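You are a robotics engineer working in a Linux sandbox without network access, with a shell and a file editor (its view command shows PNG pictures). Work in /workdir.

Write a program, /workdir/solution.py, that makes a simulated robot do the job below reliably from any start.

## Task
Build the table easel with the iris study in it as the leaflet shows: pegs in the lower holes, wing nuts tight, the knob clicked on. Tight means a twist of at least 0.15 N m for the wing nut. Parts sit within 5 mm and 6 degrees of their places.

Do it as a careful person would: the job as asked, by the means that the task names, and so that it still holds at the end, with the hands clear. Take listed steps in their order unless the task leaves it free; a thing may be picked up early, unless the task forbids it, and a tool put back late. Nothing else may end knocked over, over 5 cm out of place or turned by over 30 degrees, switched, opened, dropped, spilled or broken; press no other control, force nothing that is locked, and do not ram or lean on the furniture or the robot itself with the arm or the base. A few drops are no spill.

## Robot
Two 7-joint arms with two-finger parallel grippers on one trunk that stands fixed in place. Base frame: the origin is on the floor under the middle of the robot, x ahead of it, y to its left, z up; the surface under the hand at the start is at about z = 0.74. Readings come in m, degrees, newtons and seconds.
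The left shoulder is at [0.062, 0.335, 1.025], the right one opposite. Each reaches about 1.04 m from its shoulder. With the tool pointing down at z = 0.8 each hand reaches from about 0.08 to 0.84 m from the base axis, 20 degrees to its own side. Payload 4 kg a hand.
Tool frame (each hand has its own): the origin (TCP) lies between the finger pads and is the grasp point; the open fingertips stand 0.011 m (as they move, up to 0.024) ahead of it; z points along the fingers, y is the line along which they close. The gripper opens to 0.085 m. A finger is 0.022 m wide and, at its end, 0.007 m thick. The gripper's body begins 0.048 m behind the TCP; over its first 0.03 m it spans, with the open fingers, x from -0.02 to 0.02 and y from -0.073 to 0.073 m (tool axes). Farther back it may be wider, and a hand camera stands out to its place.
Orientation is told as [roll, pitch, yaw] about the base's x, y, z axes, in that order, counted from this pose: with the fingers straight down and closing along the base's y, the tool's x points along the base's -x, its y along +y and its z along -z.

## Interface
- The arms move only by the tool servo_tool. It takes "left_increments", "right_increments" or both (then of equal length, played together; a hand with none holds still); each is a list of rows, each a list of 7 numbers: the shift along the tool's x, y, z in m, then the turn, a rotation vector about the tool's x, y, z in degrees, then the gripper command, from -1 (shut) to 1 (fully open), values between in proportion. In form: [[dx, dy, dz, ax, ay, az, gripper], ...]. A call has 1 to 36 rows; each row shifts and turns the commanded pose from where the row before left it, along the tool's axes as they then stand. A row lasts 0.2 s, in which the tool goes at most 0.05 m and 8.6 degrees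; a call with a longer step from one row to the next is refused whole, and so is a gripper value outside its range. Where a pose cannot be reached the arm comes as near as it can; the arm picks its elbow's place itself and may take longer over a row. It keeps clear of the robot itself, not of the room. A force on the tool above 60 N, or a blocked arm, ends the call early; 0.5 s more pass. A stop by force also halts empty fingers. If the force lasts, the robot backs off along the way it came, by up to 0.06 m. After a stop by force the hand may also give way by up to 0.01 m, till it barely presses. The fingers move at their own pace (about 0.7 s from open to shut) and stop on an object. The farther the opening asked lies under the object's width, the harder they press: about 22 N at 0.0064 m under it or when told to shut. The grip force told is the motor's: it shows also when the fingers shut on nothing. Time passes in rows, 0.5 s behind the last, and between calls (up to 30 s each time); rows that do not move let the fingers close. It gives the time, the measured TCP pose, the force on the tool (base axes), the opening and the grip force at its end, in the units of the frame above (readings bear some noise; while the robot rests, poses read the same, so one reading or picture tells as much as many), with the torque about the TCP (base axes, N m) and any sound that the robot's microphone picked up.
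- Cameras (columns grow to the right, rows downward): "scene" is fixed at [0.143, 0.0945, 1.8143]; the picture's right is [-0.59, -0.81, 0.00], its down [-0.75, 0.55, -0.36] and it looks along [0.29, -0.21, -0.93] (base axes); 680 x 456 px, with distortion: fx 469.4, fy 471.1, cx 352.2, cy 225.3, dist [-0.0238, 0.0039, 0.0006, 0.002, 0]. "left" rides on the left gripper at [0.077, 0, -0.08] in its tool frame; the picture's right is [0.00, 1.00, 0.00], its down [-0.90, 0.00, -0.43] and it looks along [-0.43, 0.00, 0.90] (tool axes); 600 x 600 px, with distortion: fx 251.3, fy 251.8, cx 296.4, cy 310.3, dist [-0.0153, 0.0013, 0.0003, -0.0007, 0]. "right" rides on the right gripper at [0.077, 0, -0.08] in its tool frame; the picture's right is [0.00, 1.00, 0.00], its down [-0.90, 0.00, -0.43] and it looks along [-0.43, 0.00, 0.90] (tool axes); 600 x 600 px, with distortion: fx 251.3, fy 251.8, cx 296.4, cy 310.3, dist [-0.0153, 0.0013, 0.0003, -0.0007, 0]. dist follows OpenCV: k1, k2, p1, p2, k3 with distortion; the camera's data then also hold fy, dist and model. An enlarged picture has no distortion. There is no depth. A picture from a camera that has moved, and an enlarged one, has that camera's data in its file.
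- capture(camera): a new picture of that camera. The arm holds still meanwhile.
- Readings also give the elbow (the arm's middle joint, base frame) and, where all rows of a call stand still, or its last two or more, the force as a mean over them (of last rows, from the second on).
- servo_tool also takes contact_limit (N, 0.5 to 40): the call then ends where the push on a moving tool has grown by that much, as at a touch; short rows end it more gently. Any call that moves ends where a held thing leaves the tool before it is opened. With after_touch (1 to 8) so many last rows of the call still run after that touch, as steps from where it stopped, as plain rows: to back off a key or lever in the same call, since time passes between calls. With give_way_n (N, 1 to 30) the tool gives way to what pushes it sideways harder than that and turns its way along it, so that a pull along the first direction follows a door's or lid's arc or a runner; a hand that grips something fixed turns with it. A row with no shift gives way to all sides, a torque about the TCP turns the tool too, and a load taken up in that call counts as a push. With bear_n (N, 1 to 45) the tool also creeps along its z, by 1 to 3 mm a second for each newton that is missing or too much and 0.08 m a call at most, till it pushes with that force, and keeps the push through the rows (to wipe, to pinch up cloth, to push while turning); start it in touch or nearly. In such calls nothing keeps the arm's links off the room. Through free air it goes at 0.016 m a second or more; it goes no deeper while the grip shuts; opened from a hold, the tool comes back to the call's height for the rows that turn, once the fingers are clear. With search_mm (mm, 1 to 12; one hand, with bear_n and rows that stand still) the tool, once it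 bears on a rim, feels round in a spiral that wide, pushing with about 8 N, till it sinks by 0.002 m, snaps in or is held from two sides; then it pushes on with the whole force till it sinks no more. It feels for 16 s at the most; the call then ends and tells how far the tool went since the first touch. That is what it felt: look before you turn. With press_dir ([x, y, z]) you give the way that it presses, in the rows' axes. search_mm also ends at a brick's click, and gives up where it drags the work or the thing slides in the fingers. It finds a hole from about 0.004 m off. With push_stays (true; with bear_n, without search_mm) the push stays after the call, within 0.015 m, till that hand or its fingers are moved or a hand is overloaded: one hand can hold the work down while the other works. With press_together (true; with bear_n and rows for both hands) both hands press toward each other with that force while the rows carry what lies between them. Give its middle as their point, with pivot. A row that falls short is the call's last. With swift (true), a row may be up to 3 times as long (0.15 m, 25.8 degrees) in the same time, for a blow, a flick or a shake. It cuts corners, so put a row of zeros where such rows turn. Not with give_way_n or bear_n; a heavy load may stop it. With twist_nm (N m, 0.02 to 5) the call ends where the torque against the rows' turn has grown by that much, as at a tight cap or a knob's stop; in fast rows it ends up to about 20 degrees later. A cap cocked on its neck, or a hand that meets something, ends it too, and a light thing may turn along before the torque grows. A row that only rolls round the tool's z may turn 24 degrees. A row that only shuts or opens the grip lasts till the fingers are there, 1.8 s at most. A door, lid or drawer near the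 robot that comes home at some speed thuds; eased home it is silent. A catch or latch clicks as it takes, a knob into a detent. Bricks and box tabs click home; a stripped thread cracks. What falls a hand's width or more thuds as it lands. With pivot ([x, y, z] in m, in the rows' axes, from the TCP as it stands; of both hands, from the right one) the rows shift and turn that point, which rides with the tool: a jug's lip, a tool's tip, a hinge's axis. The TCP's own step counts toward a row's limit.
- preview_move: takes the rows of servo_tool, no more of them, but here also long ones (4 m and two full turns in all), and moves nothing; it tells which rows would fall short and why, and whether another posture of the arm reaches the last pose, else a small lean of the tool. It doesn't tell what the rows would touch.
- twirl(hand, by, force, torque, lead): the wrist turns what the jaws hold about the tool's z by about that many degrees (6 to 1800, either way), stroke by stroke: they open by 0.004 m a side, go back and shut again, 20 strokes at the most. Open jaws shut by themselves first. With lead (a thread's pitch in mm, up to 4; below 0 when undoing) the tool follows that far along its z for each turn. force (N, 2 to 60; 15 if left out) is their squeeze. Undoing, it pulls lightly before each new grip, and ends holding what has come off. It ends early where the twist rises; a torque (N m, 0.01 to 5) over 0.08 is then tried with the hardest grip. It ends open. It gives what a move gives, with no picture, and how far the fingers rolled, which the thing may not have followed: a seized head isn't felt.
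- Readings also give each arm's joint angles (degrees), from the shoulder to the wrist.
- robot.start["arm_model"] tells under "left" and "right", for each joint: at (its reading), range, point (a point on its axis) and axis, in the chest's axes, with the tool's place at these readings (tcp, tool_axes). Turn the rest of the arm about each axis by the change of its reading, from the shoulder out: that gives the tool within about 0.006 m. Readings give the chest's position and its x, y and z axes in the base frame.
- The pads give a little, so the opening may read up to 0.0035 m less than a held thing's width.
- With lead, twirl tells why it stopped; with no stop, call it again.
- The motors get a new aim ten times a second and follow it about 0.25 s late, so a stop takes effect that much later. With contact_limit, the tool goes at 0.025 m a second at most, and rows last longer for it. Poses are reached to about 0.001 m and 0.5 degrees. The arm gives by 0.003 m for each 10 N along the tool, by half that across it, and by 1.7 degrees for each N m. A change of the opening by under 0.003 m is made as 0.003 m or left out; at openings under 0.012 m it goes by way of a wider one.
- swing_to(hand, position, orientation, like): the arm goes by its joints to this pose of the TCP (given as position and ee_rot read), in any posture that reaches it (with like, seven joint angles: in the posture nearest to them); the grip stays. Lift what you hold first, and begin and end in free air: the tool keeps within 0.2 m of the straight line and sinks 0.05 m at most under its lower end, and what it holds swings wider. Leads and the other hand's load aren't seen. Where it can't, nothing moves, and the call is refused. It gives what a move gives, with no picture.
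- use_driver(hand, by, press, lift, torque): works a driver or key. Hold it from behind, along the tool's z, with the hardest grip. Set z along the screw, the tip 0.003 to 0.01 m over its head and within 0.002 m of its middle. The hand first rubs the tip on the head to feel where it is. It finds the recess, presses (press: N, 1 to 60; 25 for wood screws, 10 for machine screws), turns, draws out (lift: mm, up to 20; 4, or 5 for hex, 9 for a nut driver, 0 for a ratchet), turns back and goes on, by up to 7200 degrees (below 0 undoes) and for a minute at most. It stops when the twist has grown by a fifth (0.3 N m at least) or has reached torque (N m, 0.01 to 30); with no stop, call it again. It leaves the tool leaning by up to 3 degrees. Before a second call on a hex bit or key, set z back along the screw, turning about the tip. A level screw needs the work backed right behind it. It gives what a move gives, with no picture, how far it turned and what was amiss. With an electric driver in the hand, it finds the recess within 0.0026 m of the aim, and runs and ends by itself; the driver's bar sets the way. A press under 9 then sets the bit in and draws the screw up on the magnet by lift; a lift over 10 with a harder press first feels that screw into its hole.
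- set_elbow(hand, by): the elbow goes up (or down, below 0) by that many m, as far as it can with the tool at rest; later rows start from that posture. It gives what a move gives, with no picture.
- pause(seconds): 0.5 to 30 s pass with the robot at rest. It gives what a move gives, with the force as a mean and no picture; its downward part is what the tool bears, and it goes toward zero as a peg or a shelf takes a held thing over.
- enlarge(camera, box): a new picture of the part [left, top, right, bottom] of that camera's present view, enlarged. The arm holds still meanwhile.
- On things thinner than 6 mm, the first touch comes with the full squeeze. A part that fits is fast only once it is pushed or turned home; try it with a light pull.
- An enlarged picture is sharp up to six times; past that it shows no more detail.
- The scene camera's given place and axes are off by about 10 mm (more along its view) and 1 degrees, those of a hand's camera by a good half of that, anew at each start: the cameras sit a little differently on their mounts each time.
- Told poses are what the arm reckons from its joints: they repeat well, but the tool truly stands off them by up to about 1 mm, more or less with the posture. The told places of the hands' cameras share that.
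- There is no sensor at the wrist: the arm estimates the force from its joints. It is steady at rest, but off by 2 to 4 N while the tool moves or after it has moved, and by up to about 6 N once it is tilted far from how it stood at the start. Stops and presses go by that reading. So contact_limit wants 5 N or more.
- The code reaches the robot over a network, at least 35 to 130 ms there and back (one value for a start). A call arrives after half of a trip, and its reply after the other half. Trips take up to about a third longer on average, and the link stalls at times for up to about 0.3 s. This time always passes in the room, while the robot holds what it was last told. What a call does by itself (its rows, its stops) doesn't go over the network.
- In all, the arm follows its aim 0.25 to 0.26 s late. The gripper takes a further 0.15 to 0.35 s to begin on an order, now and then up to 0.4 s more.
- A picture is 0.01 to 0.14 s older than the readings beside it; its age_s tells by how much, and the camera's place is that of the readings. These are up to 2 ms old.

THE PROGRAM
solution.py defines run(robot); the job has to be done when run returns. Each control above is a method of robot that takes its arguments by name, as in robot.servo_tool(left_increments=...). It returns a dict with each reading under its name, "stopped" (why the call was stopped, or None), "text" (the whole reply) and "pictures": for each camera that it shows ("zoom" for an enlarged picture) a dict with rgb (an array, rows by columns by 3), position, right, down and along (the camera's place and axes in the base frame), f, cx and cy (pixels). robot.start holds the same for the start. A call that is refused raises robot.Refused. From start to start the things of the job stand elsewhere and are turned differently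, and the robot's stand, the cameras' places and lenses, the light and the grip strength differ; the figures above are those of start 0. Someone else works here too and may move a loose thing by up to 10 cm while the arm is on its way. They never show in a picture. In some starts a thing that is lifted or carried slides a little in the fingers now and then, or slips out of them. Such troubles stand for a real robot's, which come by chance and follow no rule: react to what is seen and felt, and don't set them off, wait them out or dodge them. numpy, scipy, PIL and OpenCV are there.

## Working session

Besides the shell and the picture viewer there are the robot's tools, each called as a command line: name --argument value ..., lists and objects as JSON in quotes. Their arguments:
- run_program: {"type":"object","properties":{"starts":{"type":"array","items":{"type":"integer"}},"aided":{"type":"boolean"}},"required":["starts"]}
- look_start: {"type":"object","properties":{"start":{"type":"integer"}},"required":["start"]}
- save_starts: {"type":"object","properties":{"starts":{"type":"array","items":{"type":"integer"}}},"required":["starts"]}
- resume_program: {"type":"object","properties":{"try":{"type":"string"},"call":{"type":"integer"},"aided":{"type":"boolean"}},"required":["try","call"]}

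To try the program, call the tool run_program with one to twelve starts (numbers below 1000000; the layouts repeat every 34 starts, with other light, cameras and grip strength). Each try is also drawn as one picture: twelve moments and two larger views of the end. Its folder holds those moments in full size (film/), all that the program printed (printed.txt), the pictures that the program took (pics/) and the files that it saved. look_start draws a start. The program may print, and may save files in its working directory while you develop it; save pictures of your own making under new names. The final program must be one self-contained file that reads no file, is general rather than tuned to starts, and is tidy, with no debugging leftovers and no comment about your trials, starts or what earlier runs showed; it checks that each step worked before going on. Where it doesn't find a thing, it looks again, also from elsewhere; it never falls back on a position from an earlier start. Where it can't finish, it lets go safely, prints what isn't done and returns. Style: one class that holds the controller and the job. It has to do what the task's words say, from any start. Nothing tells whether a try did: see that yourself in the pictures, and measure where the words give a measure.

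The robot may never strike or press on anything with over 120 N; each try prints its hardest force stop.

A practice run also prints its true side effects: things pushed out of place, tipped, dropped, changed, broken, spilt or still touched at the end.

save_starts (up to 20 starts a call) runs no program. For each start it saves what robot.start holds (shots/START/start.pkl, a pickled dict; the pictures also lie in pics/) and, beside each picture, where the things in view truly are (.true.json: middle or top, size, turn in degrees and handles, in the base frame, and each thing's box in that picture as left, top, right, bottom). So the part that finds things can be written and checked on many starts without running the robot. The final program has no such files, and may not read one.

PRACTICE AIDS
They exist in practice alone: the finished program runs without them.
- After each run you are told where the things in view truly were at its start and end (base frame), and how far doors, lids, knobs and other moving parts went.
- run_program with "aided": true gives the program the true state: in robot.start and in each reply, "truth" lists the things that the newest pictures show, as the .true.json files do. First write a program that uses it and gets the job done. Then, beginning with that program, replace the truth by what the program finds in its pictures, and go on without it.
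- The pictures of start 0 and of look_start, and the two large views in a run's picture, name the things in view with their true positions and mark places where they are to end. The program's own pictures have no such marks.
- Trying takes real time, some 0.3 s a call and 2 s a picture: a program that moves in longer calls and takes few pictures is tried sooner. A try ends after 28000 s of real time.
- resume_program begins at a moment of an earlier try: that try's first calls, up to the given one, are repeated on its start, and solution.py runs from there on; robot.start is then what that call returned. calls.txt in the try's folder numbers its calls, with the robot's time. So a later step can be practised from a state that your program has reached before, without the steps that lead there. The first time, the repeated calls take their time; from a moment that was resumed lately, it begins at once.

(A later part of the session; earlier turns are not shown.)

run_program --starts '[37,42,45,38]' --aided true

```text
start 37: the program ran to its end; ended at 934 s after 398 calls; force stops 0; side effects: none; picture: runs/043_start37/film.png
truly, at the start (base frame, m): weighted easel sole middle [0.62, 0.009, 0.754], turned -45.0 degrees; easel foot middle [0.474, 0.099, 0.766], turned -46.0 degrees; easel upright middle [0.473, 0.171, 0.749], turned -45.0 degrees; ledge peg middle [0.512, -0.106, 0.747], turned -30.0 degrees; easel foot middle [0.725, -0.106, 0.766], turned -45.0 degrees; easel upright middle [0.792, -0.154, 0.749], turned -45.0 degrees; ledge peg middle [0.552, -0.143, 0.747], turned -10.0 degrees; picture ledge middle [0.927, -0.237, 0.748], turned -71.0 degrees; top rail middle [0.696, -0.307, 0.746], turned 104.0 degrees; easel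 mast middle [0.415, 0.191, 0.752], turned -142.0 degrees; iris study middle [0.625, 0.108, 0.819], turned -59.0 degrees; picture clamp middle [0.572, -0.061, 0.749], turned -12.0 degrees; brush trough middle [0.366, 0.221, 0.748], turned 45.0 degrees; wing nut middle [0.387, -0.028, 0.746], turned 91.0 degrees; wing nut middle [0.736, 0.032, 0.746], turned -103.0 degrees; mast knob middle [0.291, 0.081, 0.748], turned -103.0 degrees
truly, at the end (base frame, m): weighted easel sole middle [0.62, 0.009, 0.754], turned -45.0 degrees; easel foot middle [0.474, 0.099, 0.766], turned -46.0 degrees; easel upright middle [0.473, 0.171, 0.749], turned -45.0 degrees; ledge peg middle [0.512, -0.106, 0.747], turned -30.0 degrees; easel foot middle [0.725, -0.106, 0.766], turned -45.0 degrees; easel upright middle [0.792, -0.154, 0.749], turned -45.0 degrees; ledge peg middle [0.552, -0.143, 0.747], turned -10.0 degrees; picture ledge middle [0.927, -0.237, 0.748], turned -71.0 degrees; top rail middle [0.696, -0.307, 0.746], turned 104.0 degrees; easel mast middle [0.415, 0.191, 0.752], turned -142.0 degrees; iris study middle [0.625, 0.108, 0.819], turned -59.0 degrees; picture clamp middle [0.572, -0.061, 0.749], turned -12.0 degrees; brush trough middle [0.366, 0.221, 0.748], turned 45.0 degrees; wing nut middle [0.387, -0.028, 0.746], turned 91.0 degrees; wing nut middle [0.736, 0.032, 0.746], turned -103.0 degrees; mast knob middle [0.291, 0.081, 0.748], turned -103.0 degrees
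e by non-int of type 'numpy.bool'
[856 #376] survey done; missing ['sole', 'foot', 'upright', 'peg', 'peg', 'trough', 'nut', 'nut', 'mast', 'knob'] mounts [ 0.07 -3.5   7.01 -0.25  0.18  0.17] [ 3.56  6.1  -0.58  0.46 -0.24 -0.23]
With 0 parts in place: can't multiply sequence by non-int of type 'numpy.bool'.
[856 #376]     swing 2 right [  63.   19.   -1.  121. -116.  -40. -146.] -> [ -59.    3.  -20.   91.    1.   86. -151.] 
[881 #386]     swing 2 left [ 14.  44. -36.  59.  24.  83.  75.] -> [ 43.  36.  20.  67. -12.  78.   6.] 
[889 #390]     swing 2 left [ 12.  34.  24.  96. -56.  72. -23.] -> [-52.   4. -40.  91.   3.  86. 127.] 
[906 #395]     swing 2 right [  23.   47.  -30.   51.   22.   87. -166.] -> [  49.   21.  -20.  121. -110.  -47. -150.] 
[914 #397] calibrate 2937 0.87
Traceback (most recent call last):
  File "solution.py", line 2841, in tb
    try: return f(*a)
                ~^^^^
  File "solution.py", line 2025, in survey
    self.detect(view, views + tiles, least)
    ~~~~~~~~~~~^^^^^^^^^^^^^^^^^^^^^^^^^^^^
  File "solution.py", line 2801, in detect
    before=s.missing(); t=time.process_time(); super().detect(view,views,least,any_way,sag)
                                               ~~~~~~~~~~~~~~^^^^^^^^^^^^^^^^^^^^^^^^^^^^^^
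  File "solution.py", line 1972, in detect
    found = [self.rated(name, pose, [view], sag) for name in sorted(names) for pose in self.guesses(view, name, any_way)]
             ~~~~~~~~~~^^^^^^^^^^^^^^^^^^^^^^^^^
  File "solution.py", line 2787, in rated
    g=super().rated(name,pose,views,sag,without); who=sys._getframe(1).f_code.co_name
  File "solution.py", line 1936, in rated
    groups = [([guess], shift(*self.centre(guess)), spread)] + [([guess], pose, (0, 0, 0, 0, 0, 15))] * rolls
                                                               ~~~~~~~~~~~~~~~~~~~~~~~~~~~~~~~~~~~~~~~^~~~~~~
TypeError: can't multiply sequence by non-int of type 'numpy.bool'
[914 #397] survey done; missing ['sole', 'foot', 'upright', 'peg', 'peg', 'trough', 'nut', 'nut', 'mast', 'knob'] mounts [-0.57 -3.79  7.43 -0.31  0.27  0.25] [ 3.79  5.54 -0.3   0.37 -0.33 -0.18]
With 0 parts in place: can't multiply sequence by non-int of type 'numpy.bool'.
[914 #397]     swing 2 right [  50.   20.  -19.  121. -111.  -46. -150.] -> [ -59.    3.  -20.   91.    1.   86. -151.] 
Not done: sole, foot, foot, upright, upright, peg, peg, trough, ledge, rail, nut, nut, mast, study, clamp, knob.
[934 #398] END cpu 204.52 wall 1338.67 MB 320

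start 42: the program ran to its end; ended at 1110 s after 416 calls; force stops 0; side effects: none; picture: runs/043_start42/film.png
truly, at the start (base frame, m): weighted easel sole middle [0.711, 0.06, 0.754], turned -44.0 degrees; easel foot middle [0.628, 0.179, 0.766], turned -49.0 degrees; easel upright middle [0.526, 0.157, 0.749], turned -49.0 degrees; ledge peg middle [0.569, -0.062, 0.747], turned -33.0 degrees; easel foot middle [0.891, -0.021, 0.766], turned -45.0 degrees; easel upright middle [0.859, 0.007, 0.749], turned -47.0 degrees; ledge peg middle [0.709, -0.107, 0.747], turned -67.0 degrees; picture ledge middle [1.022, -0.202, 0.748], turned -60.0 degrees; top rail middle [0.784, -0.229, 0.746], turned 130.0 degrees; easel mast middle [0.513, 0.206, 0.752], turned -135.0 degrees; iris study middle [0.753, 0.126, 0.819], turned -49.0 degrees; picture clamp middle [0.482, 0.016, 0.749], turned 117.0 degrees; brush trough middle [0.51, 0.275, 0.748], turned 49.0 degrees; wing nut middle [0.422, 0.056, 0.746], turned 89.0 degrees; wing nut middle [0.632, -0.006, 0.746], turned 154.0 degrees; mast knob middle [0.623, -0.113, 0.748], turned 73.0 degrees
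truly, at the end (base frame, m): weighted easel sole middle [0.711, 0.06, 0.754], turned -44.0 degrees; easel foot middle [0.628, 0.179, 0.766], turned -49.0 degrees; easel upright middle [0.526, 0.157, 0.749], turned -49.0 degrees; ledge peg middle [0.569, -0.062, 0.747], turned -33.0 degrees; easel foot middle [0.891, -0.021, 0.766], turned -45.0 degrees; easel upright middle [0.859, 0.007, 0.749], turned -47.0 degrees; ledge peg middle [0.709, -0.107, 0.747], turned -67.0 degrees; picture ledge middle [1.022, -0.202, 0.748], turned -60.0 degrees; top rail middle [0.784, -0.229, 0.746], turned 130.0 degrees; easel mast middle [0.513, 0.206, 0.752], turned -135.0 degrees; iris study middle [0.753, 0.126, 0.819], turned -49.0 degrees; picture clamp middle [0.482, 0.016, 0.749], turned 117.0 degrees; brush trough middle [0.51, 0.275, 0.748], turned 49.0 degrees; wing nut middle [0.422, 0.056, 0.746], turned 89.0 degrees; wing nut middle [0.632, -0.006, 0.746], turned 154.0 degrees; mast knob middle [0.623, -0.113, 0.748], turned 73.0 degrees
 1972, in detect
    found = [self.rated(name, pose, [view], sag) for name in sorted(names) for pose in self.guesses(view, name, any_way)]
             ~~~~~~~~~~^^^^^^^^^^^^^^^^^^^^^^^^^
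  File "solution.py", line 2787, in rated
    g=super().rated(name,pose,views,sag,without); who=sys._getframe(1).f_code.co_name
  File "solution.py", line 1936, in rated
    groups = [([guess], shift(*self.centre(guess)), spread)] + [([guess], pose, (0, 0, 0, 0, 0, 15))] * rolls
                                                               ~~~~~~~~~~~~~~~~~~~~~~~~~~~~~~~~~~~~~~~^~~~~~~
TypeError: can't multiply sequence by non-int of type 'numpy.bool'
[1046 #397] survey done; missing ['sole', 'peg', 'peg', 'ledge', 'rail', 'nut', 'nut', 'knob'] mounts [ 4.58  0.46 -6.38 -0.05  0.26 -0.24] [-1.57  1.41  6.8  -0.05 -0.06  0.07]
With 0 parts in place: can't multiply sequence by non-int of type 'numpy.bool'.
[1090 #415] calibrate 4655 0.94
Traceback (most recent call last):
  File "solution.py", line 2841, in tb
    try: return f(*a)
                ~^^^^
  File "solution.py", line 2025, in survey
    self.detect(view, views + tiles, least)
    ~~~~~~~~~~~^^^^^^^^^^^^^^^^^^^^^^^^^^^^
  File "solution.py", line 2801, in detect
    before=s.missing(); t=time.process_time(); super().detect(view,views,least,any_way,sag)
                                               ~~~~~~~~~~~~~~^^^^^^^^^^^^^^^^^^^^^^^^^^^^^^
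  File "solution.py", line 1972, in detect
    found = [self.rated(name, pose, [view], sag) for name in sorted(names) for pose in self.guesses(view, name, any_way)]
             ~~~~~~~~~~^^^^^^^^^^^^^^^^^^^^^^^^^
  File "solution.py", line 2787, in rated
    g=super().rated(name,pose,views,sag,without); who=sys._getframe(1).f_code.co_name
  File "solution.py", line 1936, in rated
    groups = [([guess], shift(*self.centre(guess)), spread)] + [([guess], pose, (0, 0, 0, 0, 0, 15))] * rolls
                                                               ~~~~~~~~~~~~~~~~~~~~~~~~~~~~~~~~~~~~~~~^~~~~~~
TypeError: can't multiply sequence by non-int of type 'numpy.bool'
[1090 #415] survey done; missing ['sole', 'peg', 'peg', 'ledge', 'rail', 'nut', 'nut', 'knob'] mounts [ 4.52  0.45 -6.48 -0.06  0.25 -0.16] [-2.52  1.75  6.22 -0.06  0.09  0.2 ]
With 0 parts in place: can't multiply sequence by non-int of type 'numpy.bool'.
Not done: sole, foot, foot, upright, upright, peg, peg, trough, ledge, rail, nut, nut, mast, study, clamp, knob.
[1110 #416] END cpu 312.02 wall 1554.51 MB 305

start 45: the program ran to its end; ended at 1196 s after 416 calls; force stops 0; side effects: none; picture: runs/043_start45/film.png
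truly, at the start (base frame, m): weighted easel sole middle [0.698, 0.013, 0.754], turned -38.0 degrees; easel foot middle [0.564, 0.106, 0.766], turned -39.0 degrees; easel upright middle [0.605, 0.221, 0.749], turned -44.0 degrees; ledge peg middle [0.505, 0.128, 0.747], turned -59.0 degrees; easel foot middle [0.701, -0.108, 0.766], turned 46.0 degrees; easel upright middle [0.855, -0.168, 0.749], turned -46.0 degrees; ledge peg middle [0.638, -0.125, 0.747], turned -77.0 degrees; picture ledge middle [0.952, -0.222, 0.748], turned 29.0 degrees; top rail middle [0.739, -0.247, 0.746], turned -51.0 degrees; easel mast middle [0.512, 0.202, 0.752], turned -134.0 degrees; iris study middle [0.701, 0.185, 0.819], turned -42.0 degrees; picture clamp middle [0.431, 0.038, 0.749], turned -139.0 degrees; brush trough middle [0.447, 0.215, 0.748], turned 44.0 degrees; wing nut middle [0.562, -0.071, 0.746], turned -104.0 degrees; wing nut middle [0.784, 0.173, 0.746], turned 72.0 degrees; mast knob middle [0.554, 0.018, 0.748], turned 170.0 degrees
truly, at the end (base frame, m): weighted easel sole middle [0.698, 0.013, 0.754], turned -38.0 degrees; easel foot middle [0.564, 0.106, 0.766], turned -39.0 degrees; easel upright middle [0.605, 0.221, 0.749], turned -44.0 degrees; ledge peg middle [0.505, 0.128, 0.747], turned -59.0 degrees; easel foot middle [0.701, -0.108, 0.766], turned 46.0 degrees; easel upright middle [0.855, -0.168, 0.749], turned -46.0 degrees; ledge peg middle [0.638, -0.125, 0.747], turned -77.0 degrees; picture ledge middle [0.952, -0.222, 0.748], turned 29.0 degrees; top rail middle [0.739, -0.247, 0.746], turned -51.0 degrees; easel mast middle [0.512, 0.202, 0.752], turned -134.0 degrees; iris study middle [0.701, 0.185, 0.819], turned -42.0 degrees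; picture clamp middle [0.431, 0.038, 0.749], turned -139.0 degrees; brush trough middle [0.447, 0.215, 0.748], turned 44.0 degrees; wing nut middle [0.562, -0.071, 0.746], turned -104.0 degrees; wing nut middle [0.784, 0.173, 0.746], turned 72.0 degrees; mast knob middle [0.554, 0.018, 0.748], turned 170.0 degrees
ounts [-3.97  2.36  1.11  0.14 -0.31  0.22] [ 1.7   0.6   3.31 -0.66 -0.45 -0.17]
With 0 parts in place: can't multiply sequence by non-int of type 'numpy.bool'.
[1120 #397]     swing 2 right [  74.   17.   18.  126. -115.  -30. -142.] -> [ -34.    3.  -20.   91.    1.   86. -151.] 
[1143 #404]     swing 2 left [  2.  45. -46.  61.  31.  84.  48.] -> [ 36.  37.  20.  67. -12.  78. -17.] 
[1150 #408]     swing 2 left [  3.  41.  23.  83. -54.  81. -54.] -> [-80.  13. -80.  90.  13.  88. 115.] 
[1164 #410]     OFF ['look_around', 'bring', 'travel', 'run_through'] 3.14 0.49 F [-0.1  1.5  0.1] [  15.3   45.5  -39.9   58.5   27.5   84.7 -108.4] time: 1163.5
[1164 #411]     swing 2 right [  15.   46.  -40.   58.   28.   85. -108.] -> [ 19.  38. -20.  66.  12.  78.  -8.] 
[1173 #415] calibrate 5223 0.92
Traceback (most recent call last):
  File "solution.py", line 2841, in tb
    try: return f(*a)
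                ~^^^^
  File "solution.py", line 2025, in survey
    self.detect(view, views + tiles, least)
    ~~~~~~~~~~~^^^^^^^^^^^^^^^^^^^^^^^^^^^^
  File "solution.py", line 2801, in detect
    before=s.missing(); t=time.process_time(); super().detect(view,views,least,any_way,sag)
                                               ~~~~~~~~~~~~~~^^^^^^^^^^^^^^^^^^^^^^^^^^^^^^
  File "solution.py", line 1972, in detect
    found = [self.rated(name, pose, [view], sag) for name in sorted(names) for pose in self.guesses(view, name, any_way)]
             ~~~~~~~~~~^^^^^^^^^^^^^^^^^^^^^^^^^
  File "solution.py", line 2787, in rated
    g=super().rated(name,pose,views,sag,without); who=sys._getframe(1).f_code.co_name
  File "solution.py", line 1936, in rated
    groups = [([guess], shift(*self.centre(guess)), spread)] + [([guess], pose, (0, 0, 0, 0, 0, 15))] * rolls
                                                               ~~~~~~~~~~~~~~~~~~~~~~~~~~~~~~~~~~~~~~~^~~~~~~
TypeError: can't multiply sequence by non-int of type 'numpy.bool'
[1173 #415] survey done; missing ['upright', 'peg', 'peg', 'ledge', 'rail', 'nut', 'nut', 'study', 'knob'] mounts [-4.21  2.36  1.39  0.16 -0.26  0.21] [ 1.97  0.86  3.08 -0.52 -0.38 -0.14]
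With 0 parts in place: can't multiply sequence by non-int of type 'numpy.bool'.
[1173 #415]     swing 2 right [ 52.  47. -23.  71.  52.  88.  37.] -> [ -34.    3.  -20.   91.    1.   86. -151.] 
Not done: sole, foot, foot, upright, upright, peg, peg, trough, ledge, rail, nut, nut, mast, study, clamp, knob.
[1196 #416] END cpu 302.63 wall 1641.42 MB 301

start 38: the program ran to its end; ended at 1226 s after 439 calls; force stops 0; side effects: none; picture: runs/043_start38/film.png
truly, at the start (base frame, m): weighted easel sole middle [0.577, -0.008, 0.754], turned -48.0 degrees; easel foot middle [0.502, 0.127, 0.766], turned -49.0 degrees; easel upright middle [0.473, 0.171, 0.749], turned -45.0 degrees; ledge peg middle [0.552, -0.088, 0.747], turned -64.0 degrees; easel foot middle [0.726, -0.104, 0.766], turned -40.0 degrees; easel upright middle [0.824, -0.112, 0.749], turned -44.0 degrees; ledge peg middle [0.503, -0.164, 0.747], turned -44.0 degrees; picture ledge middle [0.894, -0.225, 0.748], turned 143.0 degrees; top rail middle [0.746, -0.32, 0.746], turned 133.0 degrees; easel mast middle [0.434, 0.185, 0.752], turned -138.0 degrees; iris study middle [0.606, 0.097, 0.819], turned -65.0 degrees; picture clamp middle [0.464, -0.121, 0.749], turned -37.0 degrees; brush trough middle [0.39, 0.223, 0.748], turned 50.0 degrees; wing nut middle [0.73, 0.007, 0.746], turned 79.0 degrees; wing nut middle [0.435, 0.032, 0.746], turned -147.0 degrees; mast knob middle [0.58, 0.259, 0.748], turned -154.0 degrees
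truly, at the end (base frame, m): weighted easel sole middle [0.577, -0.008, 0.754], turned -48.0 degrees; easel foot middle [0.502, 0.127, 0.766], turned -49.0 degrees; easel upright middle [0.473, 0.171, 0.749], turned -45.0 degrees; ledge peg middle [0.552, -0.088, 0.747], turned -64.0 degrees; easel foot middle [0.726, -0.104, 0.766], turned -40.0 degrees; easel upright middle [0.824, -0.112, 0.749], turned -44.0 degrees; ledge peg middle [0.503, -0.164, 0.747], turned -44.0 degrees; picture ledge middle [0.894, -0.225, 0.748], turned 143.0 degrees; top rail middle [0.746, -0.32, 0.746], turned 133.0 degrees; easel mast middle [0.434, 0.185, 0.752], turned -138.0 degrees; iris study middle [0.606, 0.097, 0.819], turned -65.0 degrees; picture clamp middle [0.464, -0.121, 0.749], turned -37.0 degrees; brush trough middle [0.39, 0.223, 0.748], turned 50.0 degrees; wing nut middle [0.73, 0.007, 0.746], turned 79.0 degrees; wing nut middle [0.435, 0.032, 0.746], turned -147.0 degrees; mast knob middle [0.58, 0.259, 0.748], turned -154.0 degrees
(view, name, any_way)]
             ~~~~~~~~~~^^^^^^^^^^^^^^^^^^^^^^^^^
  File "solution.py", line 2787, in rated
    g=super().rated(name,pose,views,sag,without); who=sys._getframe(1).f_code.co_name
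  File "solution.py", line 1936, in rated
    groups = [([guess], shift(*self.centre(guess)), spread)] + [([guess], pose, (0, 0, 0, 0, 0, 15))] * rolls
                                                               ~~~~~~~~~~~~~~~~~~~~~~~~~~~~~~~~~~~~~~~^~~~~~~
TypeError: can't multiply sequence by non-int of type 'numpy.bool'
[1159 #419] survey done; missing ['sole', 'peg', 'peg', 'ledge', 'rail', 'nut', 'nut', 'knob'] mounts [-2.77 -2.72  1.05  0.28  0.17 -0.87] [-2.59  4.52 -4.6   0.37  0.34 -0.11]
With 0 parts in place: can't multiply sequence by non-int of type 'numpy.bool'.
[1184 #428]     swing 2 left [ 11.  43. -45.  65.  29.  82. -51.] -> [ 44.  19. -20. 123.  72.  43.  30.] 
[1208 #438] calibrate 5312 0.93
Traceback (most recent call last):
  File "solution.py", line 2841, in tb
    try: return f(*a)
                ~^^^^
  File "solution.py", line 2025, in survey
    self.detect(view, views + tiles, least)
    ~~~~~~~~~~~^^^^^^^^^^^^^^^^^^^^^^^^^^^^
  File "solution.py", line 2801, in detect
    before=s.missing(); t=time.process_time(); super().detect(view,views,least,any_way,sag)
                                               ~~~~~~~~~~~~~~^^^^^^^^^^^^^^^^^^^^^^^^^^^^^^
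  File "solution.py", line 1972, in detect
    found = [self.rated(name, pose, [view], sag) for name in sorted(names) for pose in self.guesses(view, name, any_way)]
             ~~~~~~~~~~^^^^^^^^^^^^^^^^^^^^^^^^^
  File "solution.py", line 2787, in rated
    g=super().rated(name,pose,views,sag,without); who=sys._getframe(1).f_code.co_name
  File "solution.py", line 1936, in rated
    groups = [([guess], shift(*self.centre(guess)), spread)] + [([guess], pose, (0, 0, 0, 0, 0, 15))] * rolls
                                                               ~~~~~~~~~~~~~~~~~~~~~~~~~~~~~~~~~~~~~~~^~~~~~~
TypeError: can't multiply sequence by non-int of type 'numpy.bool'
[1208 #438] survey done; missing ['sole', 'peg', 'peg', 'ledge', 'rail', 'nut', 'nut', 'study', 'knob'] mounts [-2.71 -2.79  1.03  0.28  0.17 -0.88] [-3.11  4.38 -4.44  0.38  0.36 -0.11]
With 0 parts in place: can't multiply sequence by non-int of type 'numpy.bool'.
Not done: sole, foot, foot, upright, upright, peg, peg, trough, ledge, rail, nut, nut, mast, study, clamp, knob.
[1226 #439] END cpu 325.61 wall 1692.61 MB 307
```

```bash
cd /workdir; cat src/r_survey.py src/p_look.py; cat dev/load.py
```

```text
    # ------------------------------------------------------------ surveying the room

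    def resting_place(self, hand):
        """A pose and posture beside the trunk in which the arm hides little of the table from the scene camera."""
        side, choices = np.sign(hand.arm.shoulder[1]), []
        watched = apply(inverse(self.scene.pose), plane_grid(self.middle, 0.45, 0.03))
        for angle in (15, 40, 65, 90):
            place = hand.arm.shoulder + apply(turn('z', side * angle), (0.33, 0, 0.09))
            poses = np.array([pose_from_reading(place, (0, 0, side * (angle + yaw))) for yaw in (-30, 10, 50, 90)])
            joints = postures(hand.arm, poses)
            cost = strain(hand.arm, joints) + np.abs(np.nan_to_num(joints) - self.joints(hand)).max(2) / 300
            for i, k in zip(*np.unravel_index(np.argsort(cost, None)[:4], cost.shape)):
                if np.isfinite(cost[i, k]):
                    mask = silhouette(self.scene, as_blockers(self.arm_boxes(hand, joints[i, k]), 0.0))
                    hides = np.nanmean(look_up(self.scene, mask, watched))
                    choices.append(Record(pose=poses[i], joints=joints[i, k],
                                          cost=cost[i, k] + 12 * hides + abs(angle - 30) / 150))
        return min(choices, key=lambda choice: choice.cost)

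    def park(self, hand):
        if apart(self.tool(hand), hand.rest.pose)[0] > 0.02:
            self.travel(hand, hand.rest.pose, hand.rest.joints)

    def bring(self, hand, pose, joints):
        """Takes a hand to a pose over the table, with the other one out of the way."""
        self.park(self.other(hand))
        self.travel(hand, pose, joints)

    def read_room(self, view):
        """Finds the table's edges and the leaflet in a view; tells whether they showed well."""
        corner, lengths = table_corner(view, self.middle, np.arange(-60, 91))
        spots = plane_grid(self.middle, 0.7, 0.01).reshape(-1, 3)
        local = apply(inverse(corner), spots)
        yaws = heading(corner[:3, 0]) - 90 + np.arange(-36, 37, 2.0)
        board, score = best_places(view, tone_map(view, 'paper') / 0.25, board_outline(),
                                   spots[(local[:, 0] > 0.25) & (local[:, 1] < -0.1)], yaws, 1)[0]
        depth = apply(inverse(corner), board[:3, 3])[0] + 0.19
        self.table = Record(pose=corner, depth=depth)
        self.fixtures['leaflet'] = np.concatenate([placed(block(440, (-8, 30), (-10, 310))[None], board @ BOARD_LEAN)[0],
                                                   placed(block(440, (60, 260), (0, 100))[None], board)[0]])
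        self.fixtures['wall'] = placed(block((0, 500), 3000, (-700, 1500))[None], corner @ shift(depth))[0]
        return lengths[0] > 0.25 and lengths[1] > 0.1 and score > 0.5

    def stuff(self, view, tone, without=None):
        """The map of a view that shows where there is such stuff, with the things that are known blanked out."""
        if tone not in view.maps:
            view.maps[tone] = foreground(view, tone, as_blockers(self.fixtures['leaflet'], -0.005), self.height)
        covered = silhouette(view, as_blockers(self.fixtures.get('rack', ()), -0.002))
        for part in self.parts:
            if part is not without and part.pose is not None:
                if view.maps.get(id(part), [None])[0] is not part.pose:
                    view.maps[id(part)] = part.pose, silhouette(view, [(part.sort.form.solids, part.pose, -0.001)])
                covered |= view.maps[id(part)][1]
        return np.where(covered, np.nan, view.maps[tone])

    def guesses(self, view, name, any_way):
        """Yields the poses in which the outline of a kind of part shows on the table in a view."""
        sort = KINDS[name]
        stuff, points = self.stuff(view, sort.tone), plane_grid(self.middle, 0.75, 0.003)
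        for rest in sort.rests if any_way else sort.rests[:1]:
            rest = moved(rest, RACK_FLOOR * UP) if name == 'study' and rest[2, 2] > 0.9 else rest
            outline = outline_of(sort, rest)
            tops = apply(inverse(view.pose), points + outline.points[:, :2, 2].max() * UP)
            spots = points[ndimage.binary_dilation(look_up(view, stuff, tops) > 0.4, iterations=4)]
            spots = spots[self.within(spots) > 0]
            pace = np.clip(np.degrees(0.007 / np.ptp(outline.points[..., :2], axis=(0, 1)).max()), 2, 15)
            yaws = np.arange(0, 360 if sort.small else 180, pace)
            for place, score in best_places(view, stuff, outline, spots, yaws, 6) if len(spots) else ():
                if score > 0.35:
                    yield place @ rest
                    yield flipped(sort, place @ rest)

    def rated(self, name, pose, views, sag=0.0, without=None):
        """A part fitted to the views from this pose on, with a mark up to 1 for how well it shows in the best two."""
        sort = KINDS[name]
        guess = Record(name=name, sort=sort, pose=pose)
        spread = (3, 3, sag, 0, 0, min(0.4 / np.ptp(sort.form.bounds, axis=1).max(), 12))
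        rolls = name == 'nut' and abs(pose[2, 2]) < 0.2
        groups = [([guess], shift(*self.centre(guess)), spread)] + [([guess], pose, (0, 0, 0, 0, 0, 15))] * rolls
        result = self.adjust(views, groups, 0.005, without=without)
        guess.pose, marks = result.poses[id(guess)], []
        outline = outline_of(sort, guess.pose)
        for view, (count, share) in zip(views, result.support):
            contrast, sight = stands_out(view, self.stuff(view, sort.tone, without), outline)
            if count > 8 and sight > 0.45:
                marks.append(0.6 * share + 0.4 * contrast - 0.3 * max(0.8 - sight, 0))
        guess.mark, guess.sighted = float(np.mean(sorted(marks)[-2:] or [0])), bool(marks)
        guess.share, guess.score = result.share, result.score
        guess.pose = unrolled(guess.pose, pose) if rolls else guess.pose
        sight = self.centre(guess) - views[0].pose[:3, 3]
        guess.pose = moved(guess.pose, sight * (pose[2, 3] - guess.pose[2, 3]) / sight[2])
        return guess

    def likeliest(self, part, views, sag=0.0):
        """Of the ways in which a part may lie within its outline, the one that the views bear out best."""
        first = self.rated(part.name, part.pose, views, sag, part)
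        for offset in np.array([(1, 0, 0), (0, 1, 0), (-1, 0, 0), (0, -1, 0)]) * 0.004 if first.share < 0.8 else ():
            other = self.rated(part.name, moved(part.pose, offset), views, sag, part)
            first = other if other.score > first.score + 2 + 0.1 * abs(first.score) else first
        guesses = [first] + [self.rated(part.name, pose, views, sag, part) for pose in lookalikes(part.sort, first.pose)[1:]]
        for guess in guesses:
            if part.name == 'study':
                guess.score = 10 * sum(painted(view, guess.pose) for view in views)
            elif part.name == 'upright':
                guess.score += 20 * sum(bored(view, guess.pose) for view in views)
            elif guess.pose[2, :3] @ part.sort.rests[0][2, :3] < -0.9:
                guess.score -= 0.2 * abs(guess.score)
            guess.expected = guess is first
        return max(guesses, key=lambda guess: guess.score + guess.expected * (3 + 0.1 * abs(guess.score)))

    def detect(self, view, views, least, any_way=False, sag=0.0):
        """Looks in a view for the parts that are missing, the large ones first, and takes those that the views bear out."""
        for small in (False, True):
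            names = {part.name for part in self.missing() if part.sort.small == small}
            found = [self.rated(name, pose, [view], sag) for name in sorted(names) for pose in self.guesses(view, name, any_way)]
            found = [self.rated(guess.name, guess.pose, views, sag) for guess in found if guess.mark > least - 0.12]
            for guess, (name, place) in itertools.product(found, self.mirages):
                guess.mark -= 0.1 * (guess.name == name and np.linalg.norm(self.centre(guess) - place) < 0.008)
            for guess in sorted(found, key=lambda guess: -guess.mark):
                part = next((part for part in self.missing() if part.name == guess.name), None)
                taken = np.concatenate([hull_at(each.sort, each.pose) for each in self.parts
                                        if each.pose is not None] + [self.fixtures['leaflet']])
                if part and guess.mark > least and clearance(placed(guess.sort.form.hull, guess.pose), taken)[0] > -0.003:
                    part.pose, part.last = guess.pose, None
                    part.pose = self.likeliest(part, views, sag).pose
                    if part.name == 'study' and part.pose[2, 2] > 0.9:
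                        self.fixtures['rack'] = placed(RACK[None], part.pose)[0]

    def find_room(self):
        """Looks till the table's edges and the leaflet show well, and returns the view that shows them."""
        for hand in (None, None, *self.hands):
            spot = hand and self.viewpoint([hand], self.middle, 0.5, (), (20, 40))
            if spot:
                self.bring(hand, spot.pose, spot.joints)
            view = self.picture(hand)
            if self.read_room(view):
                return view
        raise Trouble('the table and the leaflet cannot be made out')

    def survey(self):
        """Finds the table, the leaflet and the parts, and how the cameras sit on their mounts."""
        self.fixtures['unseen'] = placed(block((250, 1500), 3000, (0, 940))[None], np.eye(4))[0]
        for hand in self.hands:
            hand.rest = self.resting_place(hand)
        for hand in self.hands:
            self.park(hand)
        overview = self.find_room()
        self.fixtures['unseen'] = placed(block((250, 1500), 3000, (0, 880))[None], np.eye(4))[0]
        tiles = [self.picture(None, apply(self.table.pose @ shift(0.22, y), corners(block(480, 420, (0, 50)))))
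                 for y in (-0.17, -0.42, -0.67)]
        views = []
        for hand in self.hands:
            out = (self.middle - hand.arm.shoulder) * (1, 1, 0)
            point = self.middle - unit(out) * max(np.linalg.norm(out) - 0.58, 0)
            views += self.look_around([hand], point, 0.33, ((0, 20), (0, 20), (40,)))
        for view in views:
            if sum(not part.sort.small for part in self.loose()) < 4:
                self.detect(view, [view], 0.7, sag=8)
        if sum(not part.sort.small for part in self.loose()) < 3:
            raise Trouble('too few parts are in sight')
        self.calibrate(views + tiles, True)
        for part in self.loose():
            self.lose(part)
        self.fixtures.pop('rack', None)
        overview.pose = overview.told @ (overview.hand.mount if overview.hand else self.scene_mount)
        self.read_room(overview)
        for least, view in itertools.product((0.75, 0.65), tiles + views):
            self.detect(view, views + tiles, least)
        self.calibrate(views + tiles, False)
        self.search()
        del self.fixtures['unseen']

    def outlooks(self, near):
        """Yields views from one place after another, first of the table round a point and then of all the rest."""
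        for hand in self.hands:
            if apart(self.tool(hand), hand.rest.pose)[0] > 0.02:
                yield self.picture(hand)
        for hand in self.hands:
            self.park(hand)
        yield self.picture(None, near + corners(block(400, 400, (0, 50))))
        yield from self.look_around(self.hands, near, 0.3, ((0, 20), (20, 40)))
        points = apply(self.table.pose, [(x, y, 0) for x in (0.12, 0.36) for y in np.arange(-0.12, -1.0, -0.22)])
        points = sorted(points, key=lambda point: np.linalg.norm(point - near))
        for hand in self.hands:
            self.park(hand)
        for point in points:
            yield self.picture(None, point + corners(block(340, 340, (0, 50))))
        for point in points:
            yield from self.look_around(self.hands, point, 0.3)

    def search(self):
        """Looks for the missing parts, in whatever way they may lie."""
        if not self.missing():
            return
        near = next((part.last for part in self.missing() if part.last is not None), self.middle)
        views = []
        for view in self.outlooks(np.array([*near[:2], self.height])):
            views = [view, *views[:3]]
            self.detect(view, views, 0.72 if len(views) < 4 else 0.66, any_way=True)
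            if not self.missing():
                return
        self.mirages = []
        for part in self.missing():
            part.last = None

    def verify(self, view, parts, least):
        """Takes the loose parts that a view should show and doesn't for lost, and measures those seen from close by."""
        for part in parts:
            guess = self.rated(part.name, part.pose, [view], without=part)
            if guess.sighted and guess.mark < least:
                self.lose(part)
            elif view.hand and (guess.mark > 0.65 or not guess.sighted and guess.share > 0.7):
                part.pose = guess.pose

    def look_over(self, hand, part):
        """Measures a lying part and its neighbours from close by; tells whether it lies the way it was thought to."""
        view = self.picture(hand, apply(part.pose, corners(part.sort.form.bounds + (-0.025, 0.025))))
        near = [each for each in self.loose() if each is not part
                and clearance(hull_at(each.sort, each.pose)[None], hull_at(part.sort, part.pose))[0] < 0.04]
        guess = self.likeliest(part, [view])
        if (guess.mark if guess.sighted else guess.share) < 0.5:
            self.disbelieve(part)
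            raise Trouble(f'the {part.name} is not where it was')
        part.pose = guess.pose
        self.verify(view, near, 0.35)
        return guess.expected

    def glance(self):
        """Makes sure with the scene camera that nobody has moved a loose part."""
        parts = self.loose()
        points = np.concatenate([apply(part.pose, corners(part.sort.form.bounds)) for part in parts])
        self.verify(self.picture(None, points), parts, 0.3)
        if len(self.loose()) < len(parts):
            raise Trouble('a part is not where it was')

    # ------------------------------------------------------------ measuring in pictures

    def picture(self, hand, points=None, margin=12):
        """A new view from a hand's camera (from the scene camera for no hand), enlarged round the points."""
        lens = hand.lens if hand else self.scene
        mount = hand.mount if hand else self.scene_mount
        lens.pose = (self.tool(hand) @ hand.camera if hand else lens.told) @ mount
        size = lens.size
        if points is not None:
            uv = np.clip(project(lens, points), 0, size - 1)
            share = float(np.clip(((np.ptp(uv, axis=0) + 2 * margin) / size).max(), 1 / 5, 1))
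        if points is None or share > 0.9:
            view = make_view(self.call('capture', camera=lens.camera)['pictures'][lens.camera], lens.camera)
        else:
            low = np.clip((uv.min(0) + uv.max(0) - share * size) / 2, 0, size * (1 - share))
            box = np.concatenate([low, low + share * size]).astype(int).tolist()
            view = make_view(self.call('enlarge', camera=lens.camera, box=box)['pictures']['zoom'], lens.camera)
        view.hand, view.pose = hand, view.told @ mount
        if hand:
            hand.pictures += 1
            hand.camera = between(hand.camera, inverse(self.tool(hand)) @ view.told, 1 / hand.pictures)
            view.tool = view.told @ inverse(hand.camera)
        view.blockers = [(CHEST[None], np.eye(4), 0.0)]
        for each in self.hands:
            boxes = hand_boxes(float(self.reading(each, 'opening')))
            view.blockers += ([(boxes[:9], self.tool(each), 0.0)] if each is hand
                              else as_blockers(self.arm_boxes(each), -0.008))
        return view

    def adjust(self, views, groups, reach, shown=None, cover=None, without=None):
        """Fits groups of parts to the views; each group is (parts, pivot, spreads in mm and degrees).

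        The result tells the new poses, and for each part how many samples were in sight and matched.
        reach is how far off, in metres, the parts may appear at first.
        """
        parts = list({id(part): part for members, _, _ in groups for part in members}.values())
        spreads = np.array([spread for _, _, spread in groups], float) * ([MM] * 3 + [np.pi / 180] * 3)
        free, starts = spreads > 0, [view.pose for view in views]
        pivots = [(pivot, inverse(pivot)) for _, pivot, _ in groups]
        poses = {}

        def arrange(numbers):
            sixes = np.zeros(spreads.shape)
            sixes[free] = numbers
            poses.update({id(part): part.pose for part in parts})
            for (members, _, _), (pivot, back), six in zip(groups[::-1], pivots[::-1], sixes[::-1]):
                motion = pivot @ nudge(six) @ back
                poses.update({id(part): motion @ poses[id(part)] for part in members})
            return [(part, view, start, part.sort.form, poses[id(part)]) for view, start in zip(views, starts)
                    for part in shown or parts]

        def others(part, _):
            return [(each.sort.form.solids, poses.get(id(each), each.pose), -0.0004) for each in self.parts
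                    if each is not part and each is not without and each.pose is not None
                    and np.linalg.norm(each.pose[:3, 3] - part.pose[:3, 3]) < 0.35]

        near = np.median([np.linalg.norm(apply(p.pose, p.sort.form.middle) - starts[0][:3, 3]) for p in shown or parts])
        widest = float(np.clip(reach * views[0].f / near, 3, 30))
        reaches = [r for r in (widest, widest / 2, widest / 4) if r > 3] + [3, 2]
        result = fit(arrange, spreads[free] if cover is None else cover + np.diag(spreads[free] ** 2), reaches, others)
        sights = arrange(result.numbers)
        result.poses = {key: rigid(pose) for key, pose in poses.items()}
        result.score = result.count * (result.share - 0.4)
        result.seen = {id(part): (0, 0.0) for part in parts}
        for (part, *_), (count, share) in zip(sights, result.support):
            before = result.seen[id(part)]
            result.seen[id(part)] = (before[0] + count, (before[0] * before[1] + count * share) / max(before[0] + count, 1))
        return result

    def accept(self, result):
        """Takes over the poses that a fit has found."""
        for part in self.parts:
            part.pose = result.poses.get(id(part), part.pose)
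        if self.done:
            self.site = self.parts[0].pose

    def refit(self, views, parts, pivot, spread, starts, reach):
        """Fits a rigid group of parts from where it is thought to be and from other starts, and keeps what fits best."""
        homes, best = [part.pose for part in parts], None
        for start in [np.eye(4), *starts]:
            for part, home in zip(parts, homes):
                part.pose = pivot @ start @ inverse(pivot) @ home
            result = self.adjust(views, [(parts, pivot @ start, spread)], reach)
            if best is None or result.score > best.score + 3 + 0.1 * abs(best.score):
                best = result
        self.accept(best)
        return best

    def find_easel(self, view, point):
        """Fits the easel to a view; it may have been shoved a little, or turned about a point."""
        starts = [start for side in (-1, 1) for start in (shift(x=0.005 * side), shift(y=0.005 * side), turn('z', 3 * side))]
        result = self.refit([view], self.built(), frame(self.site[:3, :3], point), (3, 3, 1, 0, 0, 2), starts, 0.005)
        if result.count > 40 and result.share < 0.4:
            raise Trouble('the easel is not where it was')
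import sys,pickle,time,glob,json
sys.path.insert(0,'/workdir/dev')
_src=''.join(open(f).read() for f in sorted(glob.glob('/workdir/src/[a-z]_*.py')))
open('/tmp/all.py','w').write(_src)
exec(compile(_src,'/tmp/all.py','exec'))
exec(open('/workdir/dev/aid.py').read())
np.set_printoptions(precision=4,suppress=True,linewidth=160)
```

```bash
cd /workdir; cat src/e_find.py; ls dev
```

```text
# ---------------------------------------------------------------- finding things in a picture

TONES = {'light': 0.15, 'dark': -0.3, 'brass': 0.0, 'paper': 0.8}
BOARD = shape([block(420, (0, 3), (0, 297))])
BOARD_LEAN = turn('x', -30)


def silhouette(view, things):
    """The pixels that the things, each (boxes, pose, slack), cover."""
    mask = np.zeros(view.size[::-1], np.uint8)
    for boxes, pose, slack in things:
        for box in boxes:
            seen = apply(inverse(view.pose) @ pose, corners(np.linspace(box[:, 0] + slack, box[:, 1] - slack, 4, axis=1)))
            uv = np.clip(pixels(view, seen[seen[:, 2] > 0.01]), -1e4, 1e4)
            if len(uv) > 2:
                cv2.fillConvexPoly(mask, cv2.convexHull(uv.round().astype(np.int32)), 1)
    return mask > 0


def tone_map(view, tone, covered=()):
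    """How much each pixel looks like this stuff rather than the grey table: its warmth and a share of its brightness."""
    image = cv2.GaussianBlur(view.image.astype(np.float32), (0, 0), 0.7) + 8
    tones = np.log(image[..., 0] / image[..., 2]) + TONES[tone] * np.log(image.mean(2))
    return np.where(silhouette(view, [*view.blockers, *covered]), np.nan, tones)


def foreground(view, tone, covered, height):
    """From 0 where a pixel shows the bare table to 1 where it shows such stuff; NaN where it is covered."""
    tones = tone_map(view, tone, covered)
    width = int(0.1 * view.f / np.linalg.norm(on_plane(view, view.centre, height) - view.pose[:3, 3])) + 9
    smooth = cv2.medianBlur(np.nan_to_num(tones, nan=9), 5)
    bare = np.minimum(ndimage.grey_opening(smooth, width), np.percentile(smooth, 15) + 0.3)
    return np.clip((tones - bare - 0.12) / 0.28, 0, 1)


def look_up(view, image, seen):
    """The image's values at points that are given in the camera's frame; NaN outside of it."""
    uv = pixels(view, seen).astype(np.float32).reshape(-1, 2)
    rows = np.resize(uv, (len(uv) // 1000 + 1, 1000, 2))
    values = cv2.remap(np.asarray(image, np.float32), rows, None, cv2.INTER_NEAREST, borderValue=np.nan)
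    return values.ravel()[:len(uv)].reshape(seen.shape[:-1])


def probes(points, sides):
    """Sets of two points on a thing and two beside it, in an order that goes round its sides; each side weighs alike."""
    sides = np.array(sides)
    counts = np.bincount(sides)[sides]
    rank = np.array([(sides[:i] == side).sum() for i, side in enumerate(sides)])
    order = np.argsort(rank, kind='stable')
    return Record(points=np.array(points)[order], weights=1 / counts[order] / len(set(sides)))


def outline_of(sort, pose):
    """The probes round a part that lies in this pose."""
    upward = np.abs(pose[2, :3]).argmax()
    across = np.delete(np.arange(3), upward)
    boxes = sort.form.hull[:, [*across, upward]]
    boxes = boxes[np.ptp(boxes[:, :2], axis=2).min(1) > 0.0061]
    points, sides = [], []
    for (side, (axis, end)), box in itertools.product(enumerate(itertools.product((0, 1), (0, 1))), boxes):
        count = int(np.ptp(box[1 - axis]) / 0.022) + 2
        for share in 0.5 + ((0.25 + 0.618 * np.arange(count)) % 1 - 0.5) * (1 - 1 / count):
            rim, out = np.zeros(2), np.eye(2)[axis] * (2 * end - 1)
            rim[axis], rim[1 - axis] = box[axis, end], box[1 - axis, 0] + share * np.ptp(box[1 - axis])
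            inner, outer = rim - (0.002 if sort.small else 0.003) * out, rim + 0.0035 * out
            under, beside = (boxes[((p > boxes[:, :2, 0] - 0.001) & (p < boxes[:, :2, 1] + 0.001)).all(1)]
                             for p in (inner, outer))
            if not len(beside):
                low, top = under[:, 2, 0].min(), under[:, 2, 1].max()
                points.append([(*inner, top - 0.003), (*inner, low + 0.003), (*outer, top), (*outer, low)])
                sides.append(side)
    return probes(apply(pose, np.array(points)[..., np.argsort([*across, upward])]), sides)


def flipped(sort, pose):
    """The pose of a lying part, turned end for end within its outline."""
    points = apply(inverse(pose), outline_of(sort, pose).points).reshape(-1, 3)
    return about(apply(pose, (points.min(0) + points.max(0)) / 2), turn('z', 180)) @ pose


def lookalikes(sort, pose):
    """The pose of a lying part, and the others with much the same outline: rolled, turned over or end for end."""
    rests, poses = sorted(sort.rests, key=lambda rest: -rest[2, :3] @ pose[2, :3]), []
    for rest in rests:
        facing, other = rest[2, :3] @ rests[0][2, :3], pose @ inverse(rests[0]) @ rest
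        for each in [other] * bool(facing > 0.75) if sort.small else [other, flipped(sort, other)] * bool(abs(facing) > 0.75):
            if all(apart(each @ alike, known)[1] > 10 for known in poses for alike in sort.alike):
                poses.append(each)
    return poses + [each @ turn('z', 90) for each in poses if sort is KINDS['upright']]


def bored(view, pose):
    """Counts the holes that a view shows on an upright where this pose has them, less the places that belie it."""
    verdict, light = 0.0, np.where(silhouette(view, view.blockers), np.nan, cv2.blur(view.image[..., 0], (3, 3)))
    for angle in range(0, 360, 90):
        face = inverse(view.pose) @ pose @ turn('z', angle) @ shift(0, 0.009)
        line = look_up(view, light, apply(face, np.outer(np.arange(178) * MM, UP)))
        for middle in (58, 86) if -unit(face[:3, 3] + 0.07 * face[:3, 2]) @ face[:3, 1] > 0.45 else ():
            around = line[middle - 13:middle + 14]
            if np.isfinite(around).all():
                dark = around[8:-8].min() < 0.6 * min(np.median(around[:5]), np.median(around[-5:]))
                verdict += (1 if dark else -0.5) * (-1 if angle % 180 else 1)
    return verdict


def painted(view, pose):
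    """Above 0 if the view shows the irises on the front of the study or none on its back; below 0 the other way round."""
    verdict, image = 0.0, view.image.astype(np.float32) + 8
    violet = np.where(silhouette(view, view.blockers), np.nan, np.log(image[..., 2] / image[..., 1]))
    x, z = np.meshgrid(np.linspace(-0.04, 0.04, 30), np.linspace(0.03, 0.135, 40))
    for side in (-1, 1):
        face = apply(inverse(view.pose) @ pose, np.stack([x, np.full(x.shape, side * 0.006), z], -1))
        facing = -side * unit(face.mean((0, 1))) @ (inverse(view.pose) @ pose)[:3, 1]
        values = look_up(view, violet, face)
        if facing > 0.15 and np.isfinite(values).mean() > 0.7:
            verdict -= side * facing * np.clip((values > np.nanmedian(values) + 0.3).mean() / 0.04 - 1, -0.5, 1)
    return verdict


def board_outline():
    """The probes round the leaflet."""
    points, sides = [], []
    for side, out in enumerate(np.array([(0, 0, -1), (-1, 0, 0), (1, 0, 0), (0, 0, 1)])):
        for share in (np.arange(9) * 0.618 + 0.5) % 1 * 1.8 - 0.9:
            rim = BOARD.middle + (out + share * out[::-1]) * np.ptp(BOARD.bounds, axis=1) / 2
            points.append(apply(BOARD_LEAN, rim + np.array([[-0.012], [-0.012], [0.014], [0.014]]) * out))
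            sides.append(side)
    return probes(points, sides)


def contrasts(values):
    """How well each probe stands out, up to 1; NaN where it is out of sight."""
    inner = np.fmin(values[..., 0], values[..., 1])
    return np.clip(inner - np.fmin(values[..., 2], values[..., 3]), -0.5, 1)


def stands_out(view, stuff, outline):
    """How well a thing's outline shows in a map of its stuff, and the share of it that is in sight."""
    found = contrasts(look_up(view, stuff, apply(inverse(view.pose), outline.points)))
    sight = outline.weights @ np.isfinite(found)
    return float(outline.weights @ np.nan_to_num(found) / max(sight, 1e-6)), float(sight)


def best_places(view, stuff, outline, spots, yaws, count):
    """The poses, at the spots and headings, in which a thing's outline shows best in a map of its stuff, with scores."""
    to_camera = inverse(view.pose)
    turns = np.array([turn('z', yaw) for yaw in yaws])
    offsets = np.einsum('ij,njk,pqk->pnqi', to_camera[:3, :3], turns[:, :3, :3], outline.points).astype(np.float32)
    origins = apply(to_camera, spots).astype(np.float32)
    filled = sum(np.nan_to_num(look_up(view, stuff, origins[:, None] + offset[:, 0]), nan=0.6) for offset in offsets[:6])
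    spot, yaw = np.divmod(np.argsort(-filled, None)[:max(filled.size // 6, 5000)], len(yaws))
    scores = np.zeros(len(spot))
    for k, (offset, weight) in enumerate(zip(offsets, outline.weights)):
        scores += weight * np.nan_to_num(contrasts(look_up(view, stuff, origins[spot, None] + offset[yaw])))
        if k % 4 == 3 or k == len(offsets) - 1:
            best = np.argsort(-scores)[:max(len(scores) // 5, 3000)]
            spot, yaw, scores = spot[best], yaw[best], scores[best]
    places = []
    while len(scores) and len(places) < count:
        turned = (yaws[yaw] - yaws[yaw[0]] + 180) % 360 - 180
        near = (np.linalg.norm(spots[spot] - spots[spot[0]], axis=1) < 0.015) & (np.abs(turned) < 40)
        good = near & (scores > scores[0] - 0.03)
        places.append((shift(*spots[spot[good]].mean(0)) @ turn('z', yaws[yaw[0]] + turned[good].mean()), float(scores[0])))
        spot, yaw, scores = spot[~near], yaw[~near], scores[~near]
    return places


def plane_grid(middle, radius, pace):
    """A square of points round a point, at its height."""
    steps = np.arange(-int(radius / pace), int(radius / pace) + 1) * pace
    return middle + np.stack([*np.meshgrid(steps, steps, indexing='ij'), np.zeros((len(steps),) * 2)], -1)


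def table_corner(view, middle, yaws, pace=0.005):
    """The pose of the table's front left corner, x toward the back, and how long its two edges were seen.

    They are the lines, at one of the headings, along which the grey top meets the warm floor.
    """
    points = plane_grid(middle, 0.9, pace)
    warmth = look_up(view, tone_map(view, 'brass'), apply(inverse(view.pose), points))
    grey = np.nanpercentile(warmth[np.linalg.norm(points - middle, axis=2) < 0.3], 30)
    bare = np.where(np.isnan(warmth), np.nan, ndimage.grey_opening(np.nan_to_num(warmth - grey, nan=-9), 9))
    half, best = len(points) // 2, (0.0, np.eye(4), (0.0, 0.0))

    def votes(inside, outside):
        return np.nan_to_num(np.clip((outside - inside) / 0.4 - 0.5, 0, 1) * (np.abs(inside) < 0.4))

    for yaw in yaws:
        turned = cv2.warpAffine(bare, cv2.getRotationMatrix2D((half, half), -yaw, 1), bare.shape,
                                flags=cv2.INTER_NEAREST, borderValue=np.nan)
        fronts = ndimage.uniform_filter1d(votes(turned[4:half], turned[:half - 4]).sum(1), 3)
        front = fronts.argmax() + 2
        lefts = ndimage.uniform_filter1d(votes(turned[front:, half:-4], turned[front:, half + 4:]).sum(0), 3)
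        corner = shift(*middle) @ turn('z', yaw) @ shift((front - half) * pace, (lefts.argmax() + 2) * pace)
        best = max(best, (fronts.max() + lefts.max(), corner, (fronts.max() * pace, lefts.max() * pace)),
                   key=lambda entry: entry[0])
    return best[1:]
aid.py
base.py
census.py
crop.py
dbg1.py
dbg2.py
exp1.py
exp2.py
lab.py
load.py
log.py
meas.pkl
measure.py
measure2.py
mont.py
oracle.py
plotlay.py
shapes_p.py
show.sh
stats.py
sub.py
t1.py
t2.py
t_arm.py
truth.py
```

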